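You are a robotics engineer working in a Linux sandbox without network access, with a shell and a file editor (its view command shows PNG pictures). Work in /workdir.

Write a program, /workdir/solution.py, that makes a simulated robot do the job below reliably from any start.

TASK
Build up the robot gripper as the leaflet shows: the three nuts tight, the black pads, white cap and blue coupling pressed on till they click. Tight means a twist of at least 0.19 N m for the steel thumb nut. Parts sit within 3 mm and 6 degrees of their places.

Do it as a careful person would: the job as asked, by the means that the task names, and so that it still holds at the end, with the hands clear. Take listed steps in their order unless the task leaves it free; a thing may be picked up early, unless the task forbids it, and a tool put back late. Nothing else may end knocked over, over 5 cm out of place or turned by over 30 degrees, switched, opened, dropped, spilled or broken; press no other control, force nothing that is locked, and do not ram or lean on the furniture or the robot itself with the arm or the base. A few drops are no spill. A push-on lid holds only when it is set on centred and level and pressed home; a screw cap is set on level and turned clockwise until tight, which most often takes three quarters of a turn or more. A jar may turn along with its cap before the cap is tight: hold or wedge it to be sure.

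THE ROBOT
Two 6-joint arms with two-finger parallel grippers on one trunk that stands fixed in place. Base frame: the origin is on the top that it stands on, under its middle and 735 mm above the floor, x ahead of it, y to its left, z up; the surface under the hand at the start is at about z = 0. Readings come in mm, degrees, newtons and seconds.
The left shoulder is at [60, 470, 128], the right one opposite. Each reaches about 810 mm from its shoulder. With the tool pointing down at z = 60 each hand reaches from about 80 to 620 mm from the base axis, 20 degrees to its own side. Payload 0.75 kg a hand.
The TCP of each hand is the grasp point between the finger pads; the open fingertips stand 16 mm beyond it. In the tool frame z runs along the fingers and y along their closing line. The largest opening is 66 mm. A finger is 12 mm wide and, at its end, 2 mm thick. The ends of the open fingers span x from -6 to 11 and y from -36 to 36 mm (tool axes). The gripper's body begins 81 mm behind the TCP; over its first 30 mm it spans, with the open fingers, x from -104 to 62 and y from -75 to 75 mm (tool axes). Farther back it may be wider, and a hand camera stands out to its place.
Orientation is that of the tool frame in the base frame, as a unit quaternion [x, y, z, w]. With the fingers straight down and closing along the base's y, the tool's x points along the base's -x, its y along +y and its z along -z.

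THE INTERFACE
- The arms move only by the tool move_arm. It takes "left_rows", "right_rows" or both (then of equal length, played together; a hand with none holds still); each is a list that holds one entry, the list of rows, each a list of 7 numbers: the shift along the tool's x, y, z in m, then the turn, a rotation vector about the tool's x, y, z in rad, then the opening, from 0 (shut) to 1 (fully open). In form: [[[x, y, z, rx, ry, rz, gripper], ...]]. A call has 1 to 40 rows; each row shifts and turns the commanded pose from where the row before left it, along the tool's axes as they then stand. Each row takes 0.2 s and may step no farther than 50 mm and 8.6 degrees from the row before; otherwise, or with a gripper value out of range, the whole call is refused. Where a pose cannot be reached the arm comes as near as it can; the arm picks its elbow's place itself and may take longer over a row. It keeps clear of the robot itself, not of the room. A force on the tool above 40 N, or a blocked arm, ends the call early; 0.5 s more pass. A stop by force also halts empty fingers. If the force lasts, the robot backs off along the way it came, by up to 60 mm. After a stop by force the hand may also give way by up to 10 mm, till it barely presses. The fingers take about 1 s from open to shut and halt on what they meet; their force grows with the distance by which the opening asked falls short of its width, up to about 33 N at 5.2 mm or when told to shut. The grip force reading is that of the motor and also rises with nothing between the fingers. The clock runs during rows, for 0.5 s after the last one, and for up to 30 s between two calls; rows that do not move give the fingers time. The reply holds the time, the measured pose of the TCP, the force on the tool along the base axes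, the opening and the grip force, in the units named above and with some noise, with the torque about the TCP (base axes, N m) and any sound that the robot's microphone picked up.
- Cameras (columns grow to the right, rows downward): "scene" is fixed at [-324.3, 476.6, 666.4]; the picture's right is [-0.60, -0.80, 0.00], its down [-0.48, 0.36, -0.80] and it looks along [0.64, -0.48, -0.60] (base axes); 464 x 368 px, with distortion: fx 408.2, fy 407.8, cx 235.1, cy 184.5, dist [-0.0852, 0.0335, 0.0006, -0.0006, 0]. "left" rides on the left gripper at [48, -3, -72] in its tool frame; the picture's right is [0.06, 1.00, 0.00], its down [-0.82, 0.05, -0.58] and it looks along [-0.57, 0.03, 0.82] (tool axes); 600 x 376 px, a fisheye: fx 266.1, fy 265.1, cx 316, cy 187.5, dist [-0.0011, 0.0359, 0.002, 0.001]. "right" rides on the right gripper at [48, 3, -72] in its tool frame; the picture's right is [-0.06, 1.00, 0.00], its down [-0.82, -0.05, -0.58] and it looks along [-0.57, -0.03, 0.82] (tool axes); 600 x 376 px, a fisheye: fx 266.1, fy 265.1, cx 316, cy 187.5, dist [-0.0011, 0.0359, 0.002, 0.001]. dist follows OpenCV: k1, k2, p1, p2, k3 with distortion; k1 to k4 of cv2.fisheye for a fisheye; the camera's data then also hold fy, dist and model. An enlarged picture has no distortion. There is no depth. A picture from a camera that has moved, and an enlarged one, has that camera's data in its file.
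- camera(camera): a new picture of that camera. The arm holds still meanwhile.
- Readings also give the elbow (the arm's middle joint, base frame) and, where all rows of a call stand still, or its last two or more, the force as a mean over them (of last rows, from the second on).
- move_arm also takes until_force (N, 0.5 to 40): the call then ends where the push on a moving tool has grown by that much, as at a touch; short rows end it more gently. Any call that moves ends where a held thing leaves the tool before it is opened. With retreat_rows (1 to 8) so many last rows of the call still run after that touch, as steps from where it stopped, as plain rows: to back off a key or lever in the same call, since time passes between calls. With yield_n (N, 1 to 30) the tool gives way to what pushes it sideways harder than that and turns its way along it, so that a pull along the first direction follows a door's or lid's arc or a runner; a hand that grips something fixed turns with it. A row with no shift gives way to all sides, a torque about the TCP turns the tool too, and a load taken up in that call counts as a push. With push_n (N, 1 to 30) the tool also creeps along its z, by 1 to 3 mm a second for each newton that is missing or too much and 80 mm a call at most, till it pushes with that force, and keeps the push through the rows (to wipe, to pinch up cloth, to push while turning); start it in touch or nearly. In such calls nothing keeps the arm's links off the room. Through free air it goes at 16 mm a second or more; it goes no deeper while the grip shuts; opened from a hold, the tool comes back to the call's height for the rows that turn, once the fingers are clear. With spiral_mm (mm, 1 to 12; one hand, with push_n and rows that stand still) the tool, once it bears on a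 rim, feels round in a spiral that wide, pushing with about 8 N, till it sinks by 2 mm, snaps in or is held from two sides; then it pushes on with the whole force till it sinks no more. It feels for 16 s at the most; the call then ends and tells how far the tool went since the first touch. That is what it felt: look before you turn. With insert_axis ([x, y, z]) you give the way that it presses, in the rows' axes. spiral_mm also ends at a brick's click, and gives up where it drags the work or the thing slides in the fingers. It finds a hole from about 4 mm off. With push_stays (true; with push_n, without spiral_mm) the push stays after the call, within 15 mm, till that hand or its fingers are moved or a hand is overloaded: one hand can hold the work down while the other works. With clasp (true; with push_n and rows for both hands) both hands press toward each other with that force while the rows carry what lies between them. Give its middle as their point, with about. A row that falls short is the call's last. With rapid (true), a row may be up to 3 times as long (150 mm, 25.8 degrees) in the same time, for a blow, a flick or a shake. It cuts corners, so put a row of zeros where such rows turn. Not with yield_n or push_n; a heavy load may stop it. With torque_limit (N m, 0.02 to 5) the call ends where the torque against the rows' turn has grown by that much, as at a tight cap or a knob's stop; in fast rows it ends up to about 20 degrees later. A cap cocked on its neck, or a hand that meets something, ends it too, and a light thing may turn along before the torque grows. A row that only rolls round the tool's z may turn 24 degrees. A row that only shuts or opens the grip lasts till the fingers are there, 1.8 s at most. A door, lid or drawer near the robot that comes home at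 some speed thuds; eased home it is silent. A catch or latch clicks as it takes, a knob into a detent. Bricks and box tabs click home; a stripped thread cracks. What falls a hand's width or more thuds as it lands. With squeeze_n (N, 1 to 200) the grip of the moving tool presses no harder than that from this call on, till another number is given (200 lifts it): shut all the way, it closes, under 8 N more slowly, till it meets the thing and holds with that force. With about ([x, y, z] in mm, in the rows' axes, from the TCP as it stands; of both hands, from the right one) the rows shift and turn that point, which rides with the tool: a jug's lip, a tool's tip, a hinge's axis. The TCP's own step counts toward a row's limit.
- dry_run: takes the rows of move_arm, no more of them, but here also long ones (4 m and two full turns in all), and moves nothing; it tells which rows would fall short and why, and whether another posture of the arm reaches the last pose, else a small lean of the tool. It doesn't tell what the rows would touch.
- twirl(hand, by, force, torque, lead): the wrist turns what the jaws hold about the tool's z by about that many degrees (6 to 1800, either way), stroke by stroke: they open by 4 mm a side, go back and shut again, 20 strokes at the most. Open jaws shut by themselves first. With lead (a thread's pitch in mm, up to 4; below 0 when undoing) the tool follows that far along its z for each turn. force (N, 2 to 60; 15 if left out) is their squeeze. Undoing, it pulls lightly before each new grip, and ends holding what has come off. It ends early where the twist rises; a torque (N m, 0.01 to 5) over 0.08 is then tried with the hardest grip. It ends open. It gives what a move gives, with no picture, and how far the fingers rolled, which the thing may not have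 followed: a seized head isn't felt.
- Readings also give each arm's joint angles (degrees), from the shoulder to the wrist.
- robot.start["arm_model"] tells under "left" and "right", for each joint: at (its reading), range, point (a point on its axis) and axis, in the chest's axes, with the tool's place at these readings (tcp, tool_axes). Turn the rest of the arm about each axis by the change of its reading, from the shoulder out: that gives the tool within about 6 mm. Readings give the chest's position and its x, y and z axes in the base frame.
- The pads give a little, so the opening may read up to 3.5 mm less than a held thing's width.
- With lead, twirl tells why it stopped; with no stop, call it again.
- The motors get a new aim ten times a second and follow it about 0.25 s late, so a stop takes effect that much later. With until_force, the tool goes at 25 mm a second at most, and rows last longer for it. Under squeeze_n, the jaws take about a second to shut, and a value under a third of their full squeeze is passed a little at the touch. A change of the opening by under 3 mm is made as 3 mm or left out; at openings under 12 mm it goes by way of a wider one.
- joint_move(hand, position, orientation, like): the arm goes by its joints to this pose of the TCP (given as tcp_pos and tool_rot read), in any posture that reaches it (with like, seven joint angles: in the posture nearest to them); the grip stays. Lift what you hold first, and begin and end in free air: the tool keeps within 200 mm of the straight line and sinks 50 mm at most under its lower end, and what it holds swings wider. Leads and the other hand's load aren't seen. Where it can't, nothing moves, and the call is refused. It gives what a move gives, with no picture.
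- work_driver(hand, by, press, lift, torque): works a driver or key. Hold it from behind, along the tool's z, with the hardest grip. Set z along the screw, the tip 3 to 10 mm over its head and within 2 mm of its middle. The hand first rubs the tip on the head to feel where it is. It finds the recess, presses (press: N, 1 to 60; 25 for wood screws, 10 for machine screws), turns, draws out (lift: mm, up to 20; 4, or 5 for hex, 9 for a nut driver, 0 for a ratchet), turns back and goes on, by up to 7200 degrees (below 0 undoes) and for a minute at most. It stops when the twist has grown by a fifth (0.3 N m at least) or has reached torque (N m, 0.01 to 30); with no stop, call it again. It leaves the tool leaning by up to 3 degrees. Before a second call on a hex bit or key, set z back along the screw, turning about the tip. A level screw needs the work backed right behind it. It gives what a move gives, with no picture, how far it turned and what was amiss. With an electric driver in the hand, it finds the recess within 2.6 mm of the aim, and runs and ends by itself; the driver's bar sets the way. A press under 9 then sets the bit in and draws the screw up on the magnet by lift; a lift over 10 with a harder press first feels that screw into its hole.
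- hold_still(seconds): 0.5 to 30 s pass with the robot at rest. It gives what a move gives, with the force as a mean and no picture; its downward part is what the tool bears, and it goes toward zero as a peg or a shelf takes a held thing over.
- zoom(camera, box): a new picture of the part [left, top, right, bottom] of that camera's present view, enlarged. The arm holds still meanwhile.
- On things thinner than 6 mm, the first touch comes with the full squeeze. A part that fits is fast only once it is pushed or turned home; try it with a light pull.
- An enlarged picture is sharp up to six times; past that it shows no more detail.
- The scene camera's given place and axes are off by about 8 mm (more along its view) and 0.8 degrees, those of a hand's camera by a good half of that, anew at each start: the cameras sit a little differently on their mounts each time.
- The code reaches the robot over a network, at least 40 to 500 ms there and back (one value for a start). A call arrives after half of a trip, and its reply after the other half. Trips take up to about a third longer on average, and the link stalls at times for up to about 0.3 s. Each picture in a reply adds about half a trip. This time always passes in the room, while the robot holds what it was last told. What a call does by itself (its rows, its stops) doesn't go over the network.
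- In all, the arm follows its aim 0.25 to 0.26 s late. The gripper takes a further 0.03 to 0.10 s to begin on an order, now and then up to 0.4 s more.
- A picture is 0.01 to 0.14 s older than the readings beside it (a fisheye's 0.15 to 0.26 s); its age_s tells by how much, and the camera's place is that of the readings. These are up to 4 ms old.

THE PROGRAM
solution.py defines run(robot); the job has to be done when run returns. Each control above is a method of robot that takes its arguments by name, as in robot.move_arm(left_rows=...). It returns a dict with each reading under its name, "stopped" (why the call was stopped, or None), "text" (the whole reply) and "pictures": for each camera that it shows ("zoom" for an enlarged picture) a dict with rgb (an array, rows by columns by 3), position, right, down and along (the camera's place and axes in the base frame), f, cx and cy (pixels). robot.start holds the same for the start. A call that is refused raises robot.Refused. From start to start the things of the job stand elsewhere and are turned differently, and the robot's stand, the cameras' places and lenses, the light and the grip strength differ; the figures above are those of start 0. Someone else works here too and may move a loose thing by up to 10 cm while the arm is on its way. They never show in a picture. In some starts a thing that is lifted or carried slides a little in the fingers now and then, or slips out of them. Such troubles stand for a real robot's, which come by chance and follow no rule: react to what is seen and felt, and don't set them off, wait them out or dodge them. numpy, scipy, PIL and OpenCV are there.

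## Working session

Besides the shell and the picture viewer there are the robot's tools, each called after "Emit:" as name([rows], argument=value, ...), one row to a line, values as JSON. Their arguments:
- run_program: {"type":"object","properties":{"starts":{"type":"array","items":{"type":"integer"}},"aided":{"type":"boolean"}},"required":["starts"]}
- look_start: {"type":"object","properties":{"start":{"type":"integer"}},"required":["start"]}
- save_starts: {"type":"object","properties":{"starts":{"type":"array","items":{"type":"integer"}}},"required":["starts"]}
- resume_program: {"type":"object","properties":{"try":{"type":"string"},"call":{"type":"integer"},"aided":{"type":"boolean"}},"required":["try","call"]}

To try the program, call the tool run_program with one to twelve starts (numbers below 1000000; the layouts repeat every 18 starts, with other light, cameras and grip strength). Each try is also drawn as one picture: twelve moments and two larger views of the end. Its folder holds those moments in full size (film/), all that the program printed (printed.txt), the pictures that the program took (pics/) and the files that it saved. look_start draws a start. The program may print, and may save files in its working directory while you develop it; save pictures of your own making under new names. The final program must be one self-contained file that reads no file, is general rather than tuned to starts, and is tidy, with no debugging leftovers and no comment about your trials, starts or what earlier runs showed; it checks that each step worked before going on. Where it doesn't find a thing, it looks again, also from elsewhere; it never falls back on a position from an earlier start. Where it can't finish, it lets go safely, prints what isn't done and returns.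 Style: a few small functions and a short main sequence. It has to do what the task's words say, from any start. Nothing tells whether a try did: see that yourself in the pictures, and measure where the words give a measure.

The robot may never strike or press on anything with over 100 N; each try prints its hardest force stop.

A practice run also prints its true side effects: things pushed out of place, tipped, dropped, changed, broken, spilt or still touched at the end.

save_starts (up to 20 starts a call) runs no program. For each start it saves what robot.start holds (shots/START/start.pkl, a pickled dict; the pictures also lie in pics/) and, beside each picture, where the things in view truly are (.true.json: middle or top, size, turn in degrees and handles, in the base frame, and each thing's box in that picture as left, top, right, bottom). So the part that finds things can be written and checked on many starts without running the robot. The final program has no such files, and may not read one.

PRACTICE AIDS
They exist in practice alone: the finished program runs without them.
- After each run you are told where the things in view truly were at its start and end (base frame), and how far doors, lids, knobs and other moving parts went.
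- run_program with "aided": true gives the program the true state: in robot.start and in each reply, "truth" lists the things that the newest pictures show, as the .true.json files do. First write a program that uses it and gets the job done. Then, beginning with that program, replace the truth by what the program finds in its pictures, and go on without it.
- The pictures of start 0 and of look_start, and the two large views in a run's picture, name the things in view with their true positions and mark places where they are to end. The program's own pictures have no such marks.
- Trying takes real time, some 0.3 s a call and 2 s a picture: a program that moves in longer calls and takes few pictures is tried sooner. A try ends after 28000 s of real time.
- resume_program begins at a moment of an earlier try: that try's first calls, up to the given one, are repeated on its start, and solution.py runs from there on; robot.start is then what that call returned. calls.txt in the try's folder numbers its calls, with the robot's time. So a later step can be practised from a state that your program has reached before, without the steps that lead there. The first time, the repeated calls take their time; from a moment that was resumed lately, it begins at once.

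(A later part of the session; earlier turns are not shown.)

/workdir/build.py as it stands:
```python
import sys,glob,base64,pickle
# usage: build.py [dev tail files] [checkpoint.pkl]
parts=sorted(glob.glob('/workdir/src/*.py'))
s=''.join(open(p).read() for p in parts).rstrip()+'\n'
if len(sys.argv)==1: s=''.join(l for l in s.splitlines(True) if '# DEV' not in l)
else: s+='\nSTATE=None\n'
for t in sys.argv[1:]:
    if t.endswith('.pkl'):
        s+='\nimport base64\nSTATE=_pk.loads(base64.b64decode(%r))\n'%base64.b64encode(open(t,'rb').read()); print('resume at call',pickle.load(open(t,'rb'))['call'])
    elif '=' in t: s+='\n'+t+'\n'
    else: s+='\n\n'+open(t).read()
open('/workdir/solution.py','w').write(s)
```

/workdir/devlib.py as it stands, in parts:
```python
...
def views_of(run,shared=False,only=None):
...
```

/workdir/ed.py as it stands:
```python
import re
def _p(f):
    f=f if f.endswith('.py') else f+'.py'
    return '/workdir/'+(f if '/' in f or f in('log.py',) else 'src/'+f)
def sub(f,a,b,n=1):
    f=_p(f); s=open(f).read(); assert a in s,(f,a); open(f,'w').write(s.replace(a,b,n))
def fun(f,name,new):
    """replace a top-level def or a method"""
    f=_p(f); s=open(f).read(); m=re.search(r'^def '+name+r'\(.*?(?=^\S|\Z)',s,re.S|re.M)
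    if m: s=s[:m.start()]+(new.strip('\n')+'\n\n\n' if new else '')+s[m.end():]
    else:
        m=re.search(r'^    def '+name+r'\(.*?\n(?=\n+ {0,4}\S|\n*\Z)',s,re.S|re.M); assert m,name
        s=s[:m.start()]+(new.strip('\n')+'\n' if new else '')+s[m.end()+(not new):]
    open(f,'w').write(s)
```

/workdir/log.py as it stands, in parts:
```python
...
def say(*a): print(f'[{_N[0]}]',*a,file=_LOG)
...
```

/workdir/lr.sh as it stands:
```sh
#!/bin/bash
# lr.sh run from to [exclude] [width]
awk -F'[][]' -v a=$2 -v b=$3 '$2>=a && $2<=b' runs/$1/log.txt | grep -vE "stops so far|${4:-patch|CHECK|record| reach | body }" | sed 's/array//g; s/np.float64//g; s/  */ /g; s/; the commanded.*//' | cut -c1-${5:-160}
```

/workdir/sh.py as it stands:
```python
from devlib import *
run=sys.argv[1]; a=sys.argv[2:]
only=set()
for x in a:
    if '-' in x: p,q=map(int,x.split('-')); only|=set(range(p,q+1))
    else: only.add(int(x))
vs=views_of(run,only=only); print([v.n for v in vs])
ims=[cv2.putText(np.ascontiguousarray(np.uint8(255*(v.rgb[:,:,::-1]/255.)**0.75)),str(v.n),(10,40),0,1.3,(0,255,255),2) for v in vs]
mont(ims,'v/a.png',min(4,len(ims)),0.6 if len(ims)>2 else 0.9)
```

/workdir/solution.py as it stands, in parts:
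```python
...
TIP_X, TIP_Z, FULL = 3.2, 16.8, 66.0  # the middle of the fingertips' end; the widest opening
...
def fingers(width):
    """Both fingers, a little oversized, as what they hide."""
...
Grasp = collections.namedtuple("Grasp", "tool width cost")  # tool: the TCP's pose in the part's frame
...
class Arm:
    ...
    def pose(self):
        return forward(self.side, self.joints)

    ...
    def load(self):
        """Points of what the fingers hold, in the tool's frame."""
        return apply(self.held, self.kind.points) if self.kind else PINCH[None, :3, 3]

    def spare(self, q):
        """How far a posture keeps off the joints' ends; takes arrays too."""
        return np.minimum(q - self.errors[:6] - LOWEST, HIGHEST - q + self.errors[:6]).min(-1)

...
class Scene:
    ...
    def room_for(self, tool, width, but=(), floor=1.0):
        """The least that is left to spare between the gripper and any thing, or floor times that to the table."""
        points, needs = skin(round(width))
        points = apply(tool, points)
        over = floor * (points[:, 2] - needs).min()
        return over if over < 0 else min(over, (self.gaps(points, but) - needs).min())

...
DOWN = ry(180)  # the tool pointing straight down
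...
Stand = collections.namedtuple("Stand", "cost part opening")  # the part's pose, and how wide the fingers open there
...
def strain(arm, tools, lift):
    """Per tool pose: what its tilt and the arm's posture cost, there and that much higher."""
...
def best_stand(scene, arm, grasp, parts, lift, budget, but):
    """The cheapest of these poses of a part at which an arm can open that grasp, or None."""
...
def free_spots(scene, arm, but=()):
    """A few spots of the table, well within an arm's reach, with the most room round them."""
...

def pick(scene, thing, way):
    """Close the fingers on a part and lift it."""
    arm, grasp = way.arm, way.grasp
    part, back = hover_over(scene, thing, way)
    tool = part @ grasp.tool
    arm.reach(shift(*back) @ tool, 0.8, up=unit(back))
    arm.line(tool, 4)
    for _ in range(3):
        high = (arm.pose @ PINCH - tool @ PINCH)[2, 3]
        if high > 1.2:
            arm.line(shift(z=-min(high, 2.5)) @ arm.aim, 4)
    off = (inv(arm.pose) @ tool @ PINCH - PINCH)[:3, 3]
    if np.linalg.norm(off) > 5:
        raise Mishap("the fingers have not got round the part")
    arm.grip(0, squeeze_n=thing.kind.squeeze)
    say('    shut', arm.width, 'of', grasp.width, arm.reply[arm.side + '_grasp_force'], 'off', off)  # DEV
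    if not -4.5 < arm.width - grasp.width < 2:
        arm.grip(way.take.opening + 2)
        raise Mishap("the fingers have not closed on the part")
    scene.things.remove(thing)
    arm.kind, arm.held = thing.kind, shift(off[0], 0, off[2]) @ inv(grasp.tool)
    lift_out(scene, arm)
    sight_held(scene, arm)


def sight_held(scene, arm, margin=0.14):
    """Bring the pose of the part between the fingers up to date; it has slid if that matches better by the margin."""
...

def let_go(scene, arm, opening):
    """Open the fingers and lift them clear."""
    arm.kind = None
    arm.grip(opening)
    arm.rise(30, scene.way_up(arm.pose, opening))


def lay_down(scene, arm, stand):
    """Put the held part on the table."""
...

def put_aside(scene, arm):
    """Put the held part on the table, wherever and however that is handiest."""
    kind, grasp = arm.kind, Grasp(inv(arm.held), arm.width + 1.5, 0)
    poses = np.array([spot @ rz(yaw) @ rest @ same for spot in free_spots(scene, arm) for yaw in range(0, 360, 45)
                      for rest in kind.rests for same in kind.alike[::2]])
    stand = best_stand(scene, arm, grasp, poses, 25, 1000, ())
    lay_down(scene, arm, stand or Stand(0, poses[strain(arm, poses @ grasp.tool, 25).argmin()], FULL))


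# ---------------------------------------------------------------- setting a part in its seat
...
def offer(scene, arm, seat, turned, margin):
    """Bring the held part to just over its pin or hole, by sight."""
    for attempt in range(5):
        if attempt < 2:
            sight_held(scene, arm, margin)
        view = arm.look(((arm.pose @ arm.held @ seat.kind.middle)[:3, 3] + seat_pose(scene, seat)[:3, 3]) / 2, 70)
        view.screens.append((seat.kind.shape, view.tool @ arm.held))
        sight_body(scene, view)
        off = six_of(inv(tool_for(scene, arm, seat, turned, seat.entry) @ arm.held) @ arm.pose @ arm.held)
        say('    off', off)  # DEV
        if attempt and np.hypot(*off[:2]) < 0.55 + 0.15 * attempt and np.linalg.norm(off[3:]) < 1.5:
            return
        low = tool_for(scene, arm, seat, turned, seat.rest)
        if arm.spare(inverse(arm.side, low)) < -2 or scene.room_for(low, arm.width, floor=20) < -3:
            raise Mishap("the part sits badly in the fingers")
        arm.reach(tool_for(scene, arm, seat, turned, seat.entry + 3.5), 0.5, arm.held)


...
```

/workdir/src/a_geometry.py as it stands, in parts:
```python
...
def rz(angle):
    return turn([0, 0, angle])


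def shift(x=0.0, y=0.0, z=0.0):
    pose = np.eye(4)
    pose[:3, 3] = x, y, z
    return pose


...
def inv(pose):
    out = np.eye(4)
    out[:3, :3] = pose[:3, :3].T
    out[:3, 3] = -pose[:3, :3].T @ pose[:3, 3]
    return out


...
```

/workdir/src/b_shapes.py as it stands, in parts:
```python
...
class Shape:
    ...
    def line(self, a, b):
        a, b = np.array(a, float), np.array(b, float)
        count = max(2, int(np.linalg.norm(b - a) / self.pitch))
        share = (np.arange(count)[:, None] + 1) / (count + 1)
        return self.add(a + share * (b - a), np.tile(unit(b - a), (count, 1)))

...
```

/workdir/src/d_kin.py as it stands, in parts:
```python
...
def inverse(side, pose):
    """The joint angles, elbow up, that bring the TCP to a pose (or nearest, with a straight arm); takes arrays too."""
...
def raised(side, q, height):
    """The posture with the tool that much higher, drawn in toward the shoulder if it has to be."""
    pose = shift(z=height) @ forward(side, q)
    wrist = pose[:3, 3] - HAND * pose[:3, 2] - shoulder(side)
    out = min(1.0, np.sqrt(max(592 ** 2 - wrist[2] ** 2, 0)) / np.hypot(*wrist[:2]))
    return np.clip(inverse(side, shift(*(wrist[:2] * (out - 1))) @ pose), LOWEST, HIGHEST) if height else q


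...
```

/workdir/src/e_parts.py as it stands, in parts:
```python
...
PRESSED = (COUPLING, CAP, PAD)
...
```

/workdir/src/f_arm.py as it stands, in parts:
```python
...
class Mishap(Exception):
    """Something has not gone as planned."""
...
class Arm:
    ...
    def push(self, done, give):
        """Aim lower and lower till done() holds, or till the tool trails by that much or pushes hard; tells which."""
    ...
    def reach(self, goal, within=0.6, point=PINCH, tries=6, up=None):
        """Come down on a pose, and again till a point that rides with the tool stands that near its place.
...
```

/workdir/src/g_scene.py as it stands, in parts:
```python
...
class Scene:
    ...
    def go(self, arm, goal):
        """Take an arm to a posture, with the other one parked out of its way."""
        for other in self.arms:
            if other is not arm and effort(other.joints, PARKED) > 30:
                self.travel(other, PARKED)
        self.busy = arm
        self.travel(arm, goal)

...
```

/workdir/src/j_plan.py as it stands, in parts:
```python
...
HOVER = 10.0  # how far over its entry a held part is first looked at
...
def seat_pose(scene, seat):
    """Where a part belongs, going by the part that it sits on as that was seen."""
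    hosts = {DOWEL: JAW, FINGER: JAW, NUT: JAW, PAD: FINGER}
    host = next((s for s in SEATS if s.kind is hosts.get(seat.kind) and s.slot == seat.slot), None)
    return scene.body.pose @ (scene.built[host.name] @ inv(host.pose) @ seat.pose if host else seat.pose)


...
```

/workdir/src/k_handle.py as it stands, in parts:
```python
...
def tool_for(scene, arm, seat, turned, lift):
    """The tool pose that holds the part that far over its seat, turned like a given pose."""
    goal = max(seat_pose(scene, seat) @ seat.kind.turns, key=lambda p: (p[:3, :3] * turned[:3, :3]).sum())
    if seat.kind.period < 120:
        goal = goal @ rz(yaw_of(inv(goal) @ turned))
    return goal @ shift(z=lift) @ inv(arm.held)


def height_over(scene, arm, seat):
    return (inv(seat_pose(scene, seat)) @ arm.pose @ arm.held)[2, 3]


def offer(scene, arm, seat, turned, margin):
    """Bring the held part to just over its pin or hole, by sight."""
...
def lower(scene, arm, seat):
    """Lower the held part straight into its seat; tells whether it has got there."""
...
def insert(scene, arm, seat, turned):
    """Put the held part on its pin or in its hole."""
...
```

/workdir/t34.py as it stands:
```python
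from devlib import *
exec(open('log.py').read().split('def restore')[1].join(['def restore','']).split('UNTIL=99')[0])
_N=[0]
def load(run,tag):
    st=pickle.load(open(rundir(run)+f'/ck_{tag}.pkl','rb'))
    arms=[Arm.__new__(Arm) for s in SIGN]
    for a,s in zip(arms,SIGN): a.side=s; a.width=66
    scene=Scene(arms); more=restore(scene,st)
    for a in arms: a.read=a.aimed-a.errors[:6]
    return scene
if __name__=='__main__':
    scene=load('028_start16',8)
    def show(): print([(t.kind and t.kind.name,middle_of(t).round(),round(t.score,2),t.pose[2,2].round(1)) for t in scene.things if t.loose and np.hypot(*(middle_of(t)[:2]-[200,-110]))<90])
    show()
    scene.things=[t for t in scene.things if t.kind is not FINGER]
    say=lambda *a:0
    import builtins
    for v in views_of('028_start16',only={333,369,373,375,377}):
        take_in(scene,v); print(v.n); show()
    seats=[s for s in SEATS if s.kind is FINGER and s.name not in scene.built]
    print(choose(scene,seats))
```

```bash
cd /workdir && python3 - <<'E'
from ed import *
fun('k_handle','insert','''def insert(scene, arm, seat, turned):
    """Put the held part on its pin or in its hole; each new try aims farther away from where it has missed."""
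    above = tool_for(scene, arm, seat, turned, seat.entry + HOVER)
    scene.go(arm, raised(arm.side, inverse(arm.side, above), 26))
    arm.reach(above, 3, arm.held, 1)
    arm.home, misses = False, []
    for margin, far in ((0.14, 0), (0.08, 0.4), (0.03, 0.8), (0.03, 1.2), (0.03, 1.2)):
        aside = max((far * rz(angle)[:2, 0] for angle in range(0, 360, 30)),
                    key=lambda aim: min((np.linalg.norm(aim - miss) for miss in misses), default=0))
        offer(scene, arm, seat._replace(pose=seat.pose @ shift(*aside)), turned, margin)
        if lower(scene, arm, seat) or seat.kind in PRESSED and arm.push(
                lambda: arm.home or height_over(scene, arm, seat) < seat.rest + 3, 11):
            return
        say('    BLOCKED', aside)  # DEV
        misses.append((inv(seat_pose(scene, seat)) @ arm.pose @ arm.held)[:2, 3])
        arm.line(tool_for(scene, arm, seat, turned, seat.entry + HOVER), 6)
    raise Mishap("the part does not go into its seat")
''')
E
for r in 48:776:789 37:1030:1043 49:140:154; do IFS=: read s a b <<< $r; echo "--- $s"; ./lr.sh 031_start$s $a $b "patch" 130; done
```

```text
--- 48
[776] seen 0.78 [ 179.67 -111.94 9.01] right cost 120 g10 w16 take 47 tilt 30 open 12 put 62 tilt 60 open 12
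[778] reach [-0.29 1.6 1.95] 0.41
[779] closer 0.88 [ 0.11 -0.26 0.4 -0.14 -0.04 -0.23] z 0.6 up [ 0.23 -0.2 0.95]
[780] reach [-0.73 -0.98 -0.17] 0.38
[781] reach [-0.53 0.75 0.6 ] 0.31
[782] reach [-1.1 -1.38 -0.68] 0.36
[783] reach [ 0.74 0.37 -0.12] 0.43
[787] MISHAP the fingers have not got round the part
--- 37
[1030] reach [ 0.41 -0.91 -0.44] 0.29
[1031] reach [-0.5 0.86 0.27] 0.02
[1033] shut 15.3 of 16.5 33.0 off [-0.35 -0.62 -0.31]
[1036] held [(([ 0.11, 0.17, -0.36, 0.01, -1.74, 0.14]), 0.4), (([-3.54, 1.04, -3.83, 0.43, 53.09, 1.62]), 0.6)]
[1036] CHECKPOINT 18h t 1904.8 2389.4 cpu 290 mem 218 02:18:09
[1038] held [(([ 0.02, -0.32, -0. , -0.8 , 0.03, -0.4 ]), 0.61), (([-2.36, -0.07, 2.81, 0.08, 1.44, -0.24]), 0.44)]
[1039] reach [62.21 74.91 60.72] 31.45
[1040] reach [68.74 73.12 55.41] 32.19
[1041] MISHAP something holds the hand back
--- 49
[142] shut 23.3 of 24 32.4 off [-1.48 3.06 -0.86]
[144] held [(([-0.24, -0.07, 0.05, -0.42, -0.33, -0.21]), 0.74), (([-0.33, -0.17, -1.01, -0.39, 0.67, -0.11]), 0.74)]
[144] CHECKPOINT 1h t 365.2 333.9 cpu 162 mem 222 01:52:04
[146] reach [ 4.61 0.22 10.02] 0.95
[147] held [(([-0.49, 0.08, -0.48, -0.15, 2.34, 0.06]), 0.8), (([-0.34, 0.07, -1.13, -0.13, 2.23, -0.1 ]), 0.8)]
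[148] body [-0.98 -0.31 -0.19 -0.15 0.07 0.15] 0.8
[148] off [-2.06 -5.33 20.57 -0.37 -1.29 -0.31]
[149] reach [ 6.45 -1.33 11.67] 1.68
[150] reach [-0.87 -1.67 9.84] 0.75
[151] reach [ 0.43 -2.94 7.59] 1.24
[152] MISHAP something holds the hand back
```

```bash
cd /workdir && cat > t57.py <<'E'
from t34 import *
for run,ns in (('031_start49',range(130,190)),('031_start48',range(776,800)),('031_start37',range(1026,1060))):
    print(run,[(v.n,v.arm.side[0],v.read.round().astype(int).tolist()) for v in views_of(run,only=set(ns))][:12])
E
python3 t57.py; ./lr.sh 031_start49 152 185 "patch\|reach\|body" 130 | head -14; python3 sh.py 031_start37 1029-1038 >/dev/null; cp v/a.png v/b.png; python3 sh.py 031_start49 147-148 >/dev/null; cp v/a.png v/c.png;  python3 sh.py 031_start48 779-795 >/dev/null; python3 - <<'E'
import cv2,numpy as np
ims=[cv2.imread(f'/workdir/v/{k}.png') for k in 'bca']
ims=[cv2.resize(i,None,fx=360/i.shape[0],fy=360/i.shape[0]) for i in ims]; W=max(i.shape[1] for i in ims)
cv2.imwrite('/workdir/v/a.png',np.vstack([np.pad(i,((0,0),(0,W-i.shape[1]),(0,0))) for i in ims])[:,:1500])
E
```

```text
031_start49 [(133, 'l', [42, 35, 74, 0, 70, 129]), (144, 'l', [43, 35, 72, -1, 72, 129]), (147, 'l', [66, 27, 74, 0, 77, 6]), (148, 'l', [66, 27, 74, 0, 77, 6]), (155, 'l', [46, 26, 87, 0, 64, 1]), (161, 'l', [47, 16, 67, -7, 84, -153]), (163, 'l', [51, 11, 98, -9, 57, -145]), (166, 'l', [46, 28, 86, 0, 65, 0]), (171, 'l', [46, 28, 84, 0, 68, 1]), (174, 'l', [61, 48, 38, 1, 94, -119]), (175, 'l', [61, 48, 38, 1, 94, -119]), (180, 'l', [61, 50, 36, 1, 94, -119])]
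031_start48 [(776, 'r', [60, 5, 112, 14, 65, 89]), (779, 'r', [56, 12, 118, 37, 55, -112]), (791, 'r', [79, -9, 101, -10, 79, -143]), (793, 'r', [80, -3, 120, -13, 54, -137]), (797, 'r', [55, 6, 131, 50, 39, 49])]
031_start37 [(1027, 'r', [51, 18, 104, 2, 58, 10]), (1036, 'r', [52, 19, 100, 3, 61, 8]), (1038, 'r', [86, -14, 152, -127, 24, 162]), (1044, 'r', [26, 41, 76, -2, 106, -1]), (1051, 'r', [49, 26, 55, 5, 113, 10]), (1053, 'r', [23, 23, 81, 3, 89, 4]), (1057, 'r', [24, 14, 111, 2, 55, 84])]
[152] MISHAP something holds the hand back
[155] held [(([ 0.15, 0.09, -0.43, 0.5 , -3.81, 0.04]), 0.63), (([ 1.01, 0.09, -3.88, -0.13, -4.38, -0.53]), 0.78)]
[156] reach [-1.57 -0.61 -2.84] 0.31
[161] patch 161 [405. -47.] 899 thumb nut 0.86 0.85 ((0.68), 1.56, 1.0)
[161] patch 161 [406. 22.] 2171 red finger 0.85 1.0 ((0.79), 0.59, 1.0)
[161] patch 161 [455. 274.] 1910 yellow star 0.87 0.84 ((0.97), 1.41, 1.0)
[161] patch 161 [385. 142.] 1317 base jaw 0.78 1.0 ((0.9), 1.32, 1.0)
[161] patch 161 [300. 77.] 1182 red finger 0.88 0.91 ((0.83), 0.53, 1.0)
[161] patch 161 [205. 49.] 43 spring 0.41 None ((0.19), 1.48, 1.0)
[161] patch 161 [175. 65.] 229 brass dowel 0.74 1.0 ((0.86), 0.6, 1.0)
[161] patch 161 [196. 312.] 1148 red finger 0.86 0.66 ((0.65), 0.59, 1.0)
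[161] == base jaw base jaw 1 left 41 [386.21 141.84 22.97]
[163] patch 163 [387. 140.] 1560 base jaw 0.8 1.0 ((0.95), 1.19, 1.0)
[163] seen 0.92 [387.16 140.44 20.35] left cost 41 g27 w24 take 0 tilt 0 open 12 put 13 tilt 0 open 12
```

View /workdir/v/a.png

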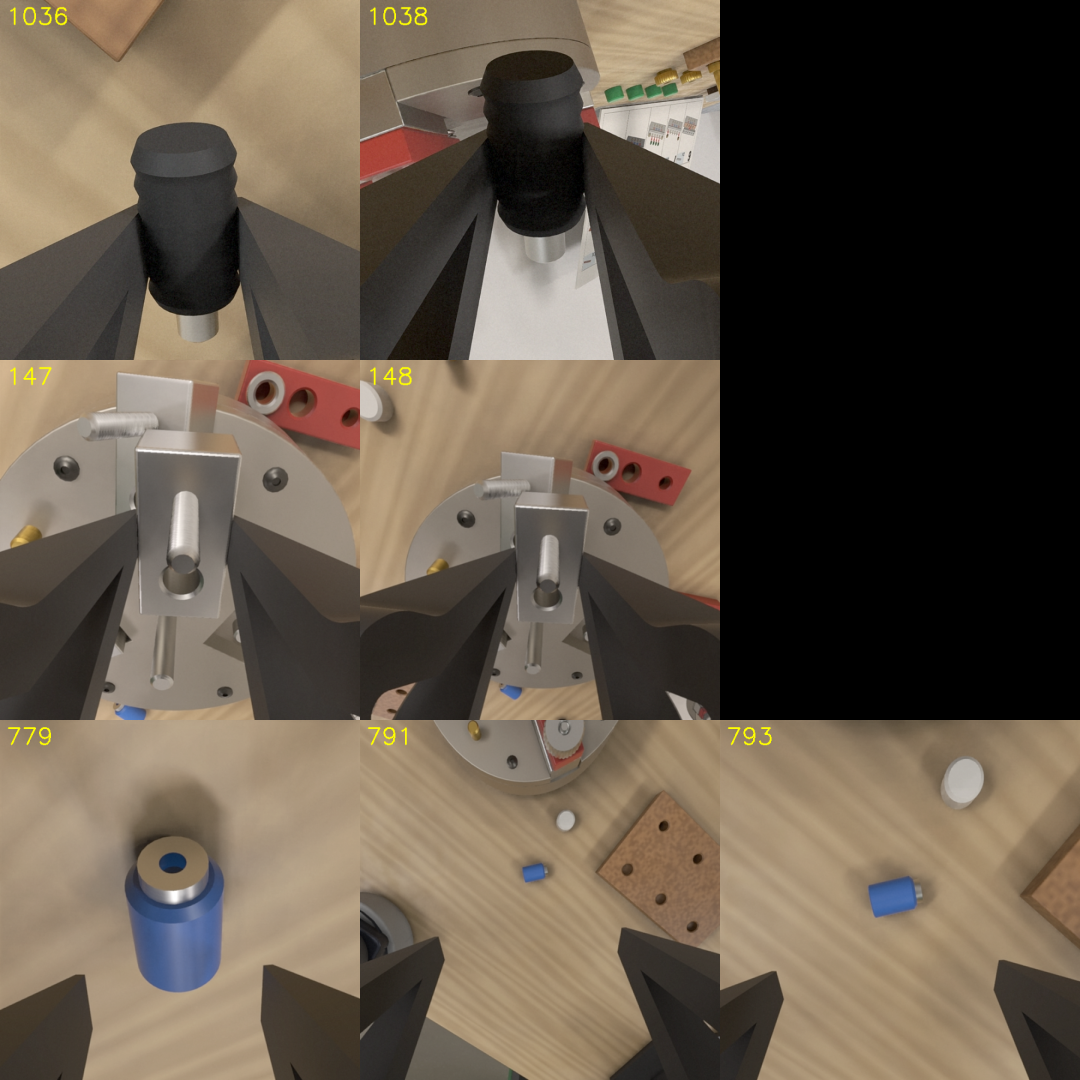

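```bash
cd /workdir && awk -F'[][]' '$2>=60 && $2<=290' runs/031_start49/log.txt | grep -E "==|MISHAP|stray|inspect|BLOCK|CHECKPOINT [0-9]+ " | sed 's/np.float64//g; s/array//g; s/  */ /g' | cut -c1-190; ./lr.sh 031_start48 783 787 "patch" 150
```

```text
[69] CHECKPOINT 0 t 152.8 121.6 cpu 70 mem 222 01:44:29
[69] == base jaw base jaw 2 left 29 [309.66 143.63 21.73]
[81] MISHAP stopped in row 11 (left hand): the held thing left the tool; the commanded pose is now the measured one
[84] inspect [ 0.07 0.06 -2.1 -0.56 -0.09 1.14] 0.28 0.96 15
[87] inspect [ 0.01 0.5 2.03 -0.3 -0.97 -5.42] 0.34 0.97 16
[89] inspect [-0.88 -1.51 -1.43 1.74 -0.64 -0.33] 0.36 0.77 16
[91] inspect [-0.06 0.37 -5.33 -0.3 -0.23 -0.81] 0.27 1.0 23
[91] MISHAP the part does not show in its seat
[99] stray base jaw [((0.25), ([ 324., -115., 65.]), ([0.96, 0.27, 0.1 ])), ((0.23), ([ 328., -119., 50.]), ([ 0.38, -0.92, -0.05])), ((0.21), ([230., 63., 94.]), ([0.96, 0.03, 0.29]))]
[99] == base jaw base jaw 3 right 31 [54.45 77.36 22.97]
[126] inspect [-0.22 -0.16 -0.51 -0.33 -0.04 -0.06] 0.77 0.94 18
[126] CHECKPOINT 1 t 280.3 325.1 cpu 156 mem 222 01:51:19
[126] == base jaw base jaw 2 left 31 [435.38 131.32 23.93]
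[152] MISHAP something holds the hand back
[161] == base jaw base jaw 1 left 41 [386.21 141.84 22.97]
[201] inspect [-0.15 -0.27 -1.24 -0.38 -0.36 0.02] 0.81 0.93 19
[201] CHECKPOINT 2 t 478.6 333.9 cpu 175 mem 222 01:53:56
[250] stray base jaw [((0.54), ([248., 42., 68.]), ([-0.24, 0.04, 0.97])), ((0.54), ([248., 42., 68.]), ([-0.24, 0.04, 0.97])), ((0.54), ([248., 42., 68.]), ([-0.24, 0.04, 0.97]))]
[250] == base jaw base jaw 2 right 94 [247.83 42.48 67.83]
[285] inspect [ 0.16 0.04 -0.15 0.42 -0.5 -0.15] 0.82 0.97 30
[285] CHECKPOINT 3 t 537.6 685.7 cpu 257 mem 222 01:59:01
[285] == brass dowel brass dowel 3 right 22 [176.73 64.86 10.08]
[783] reach [ 0.74 0.37 -0.12] 0.43
[787] MISHAP the fingers have not got round the part
```

```bash
cd /workdir && python3 - <<'E'
from ed import *
sub('k_handle','''def let_go(scene, arm, opening):''','''def check_hold(scene, arm, part):
    """Make sure that the held part, as it sits in the fingers, can be brought to that pose."""
    tool = part @ inv(arm.held)
    if arm.spare(inverse(arm.side, tool)) < -3 or scene.room_for(tool, arm.width) < -3.5:
        raise Mishap("the part sits badly in the fingers")


def let_go(scene, arm, opening):''')
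sub('k_handle','''        sight_held(scene, arm)
    arm.reach(shift(z=7)''','''        sight_held(scene, arm)
    check_hold(scene, arm, stand.part)
    arm.reach(shift(z=7)''')
sub('k_handle','''        low = tool_for(scene, arm, seat, turned, seat.rest)
        if arm.spare(inverse(arm.side, low)) < -2 or scene.room_for(low, arm.width, floor=20) < -3:
            raise Mishap("the part sits badly in the fingers")
''','''        check_hold(scene, arm, tool_for(scene, arm, seat, turned, seat.rest) @ arm.held)
''')
fun('k_handle','put_aside','''def put_aside(scene, arm):
    """Put the held part on the table, wherever and however that is handiest; else as it hangs in the fingers."""
    kind, grasp = arm.kind, Grasp(inv(arm.held), arm.width + 1.5, 0)
    spots = np.array([spot @ rz(yaw) for spot in free_spots(scene, arm) for yaw in range(0, 360, 45)])
    poses = np.array([spot @ rest @ same for spot in spots for rest in kind.rests for same in kind.alike[::2]])
    tools = spots @ shift(z=max(arm.load[:, 2].max(), TIP_Z + 2)) @ DOWN
    hanging = Stand(0, tools[strain(arm, tools, 25).argmin()] @ arm.held, FULL)
    lay_down(scene, arm, best_stand(scene, arm, grasp, poses, 25, 1000, ()) or hanging)
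''')
sub('m_main','''        pick(scene, thing, way)
''','''        pick(scene, thing, way)
        check_hold(scene, job.arm, way.put.part)
''')
E
cp -r src src_bak6; python3 build.py log.py LIMIT=1700; python3 -c "import ast;ast.parse(open('/workdir/solution.py').read())"
```

```text
(no output)
```

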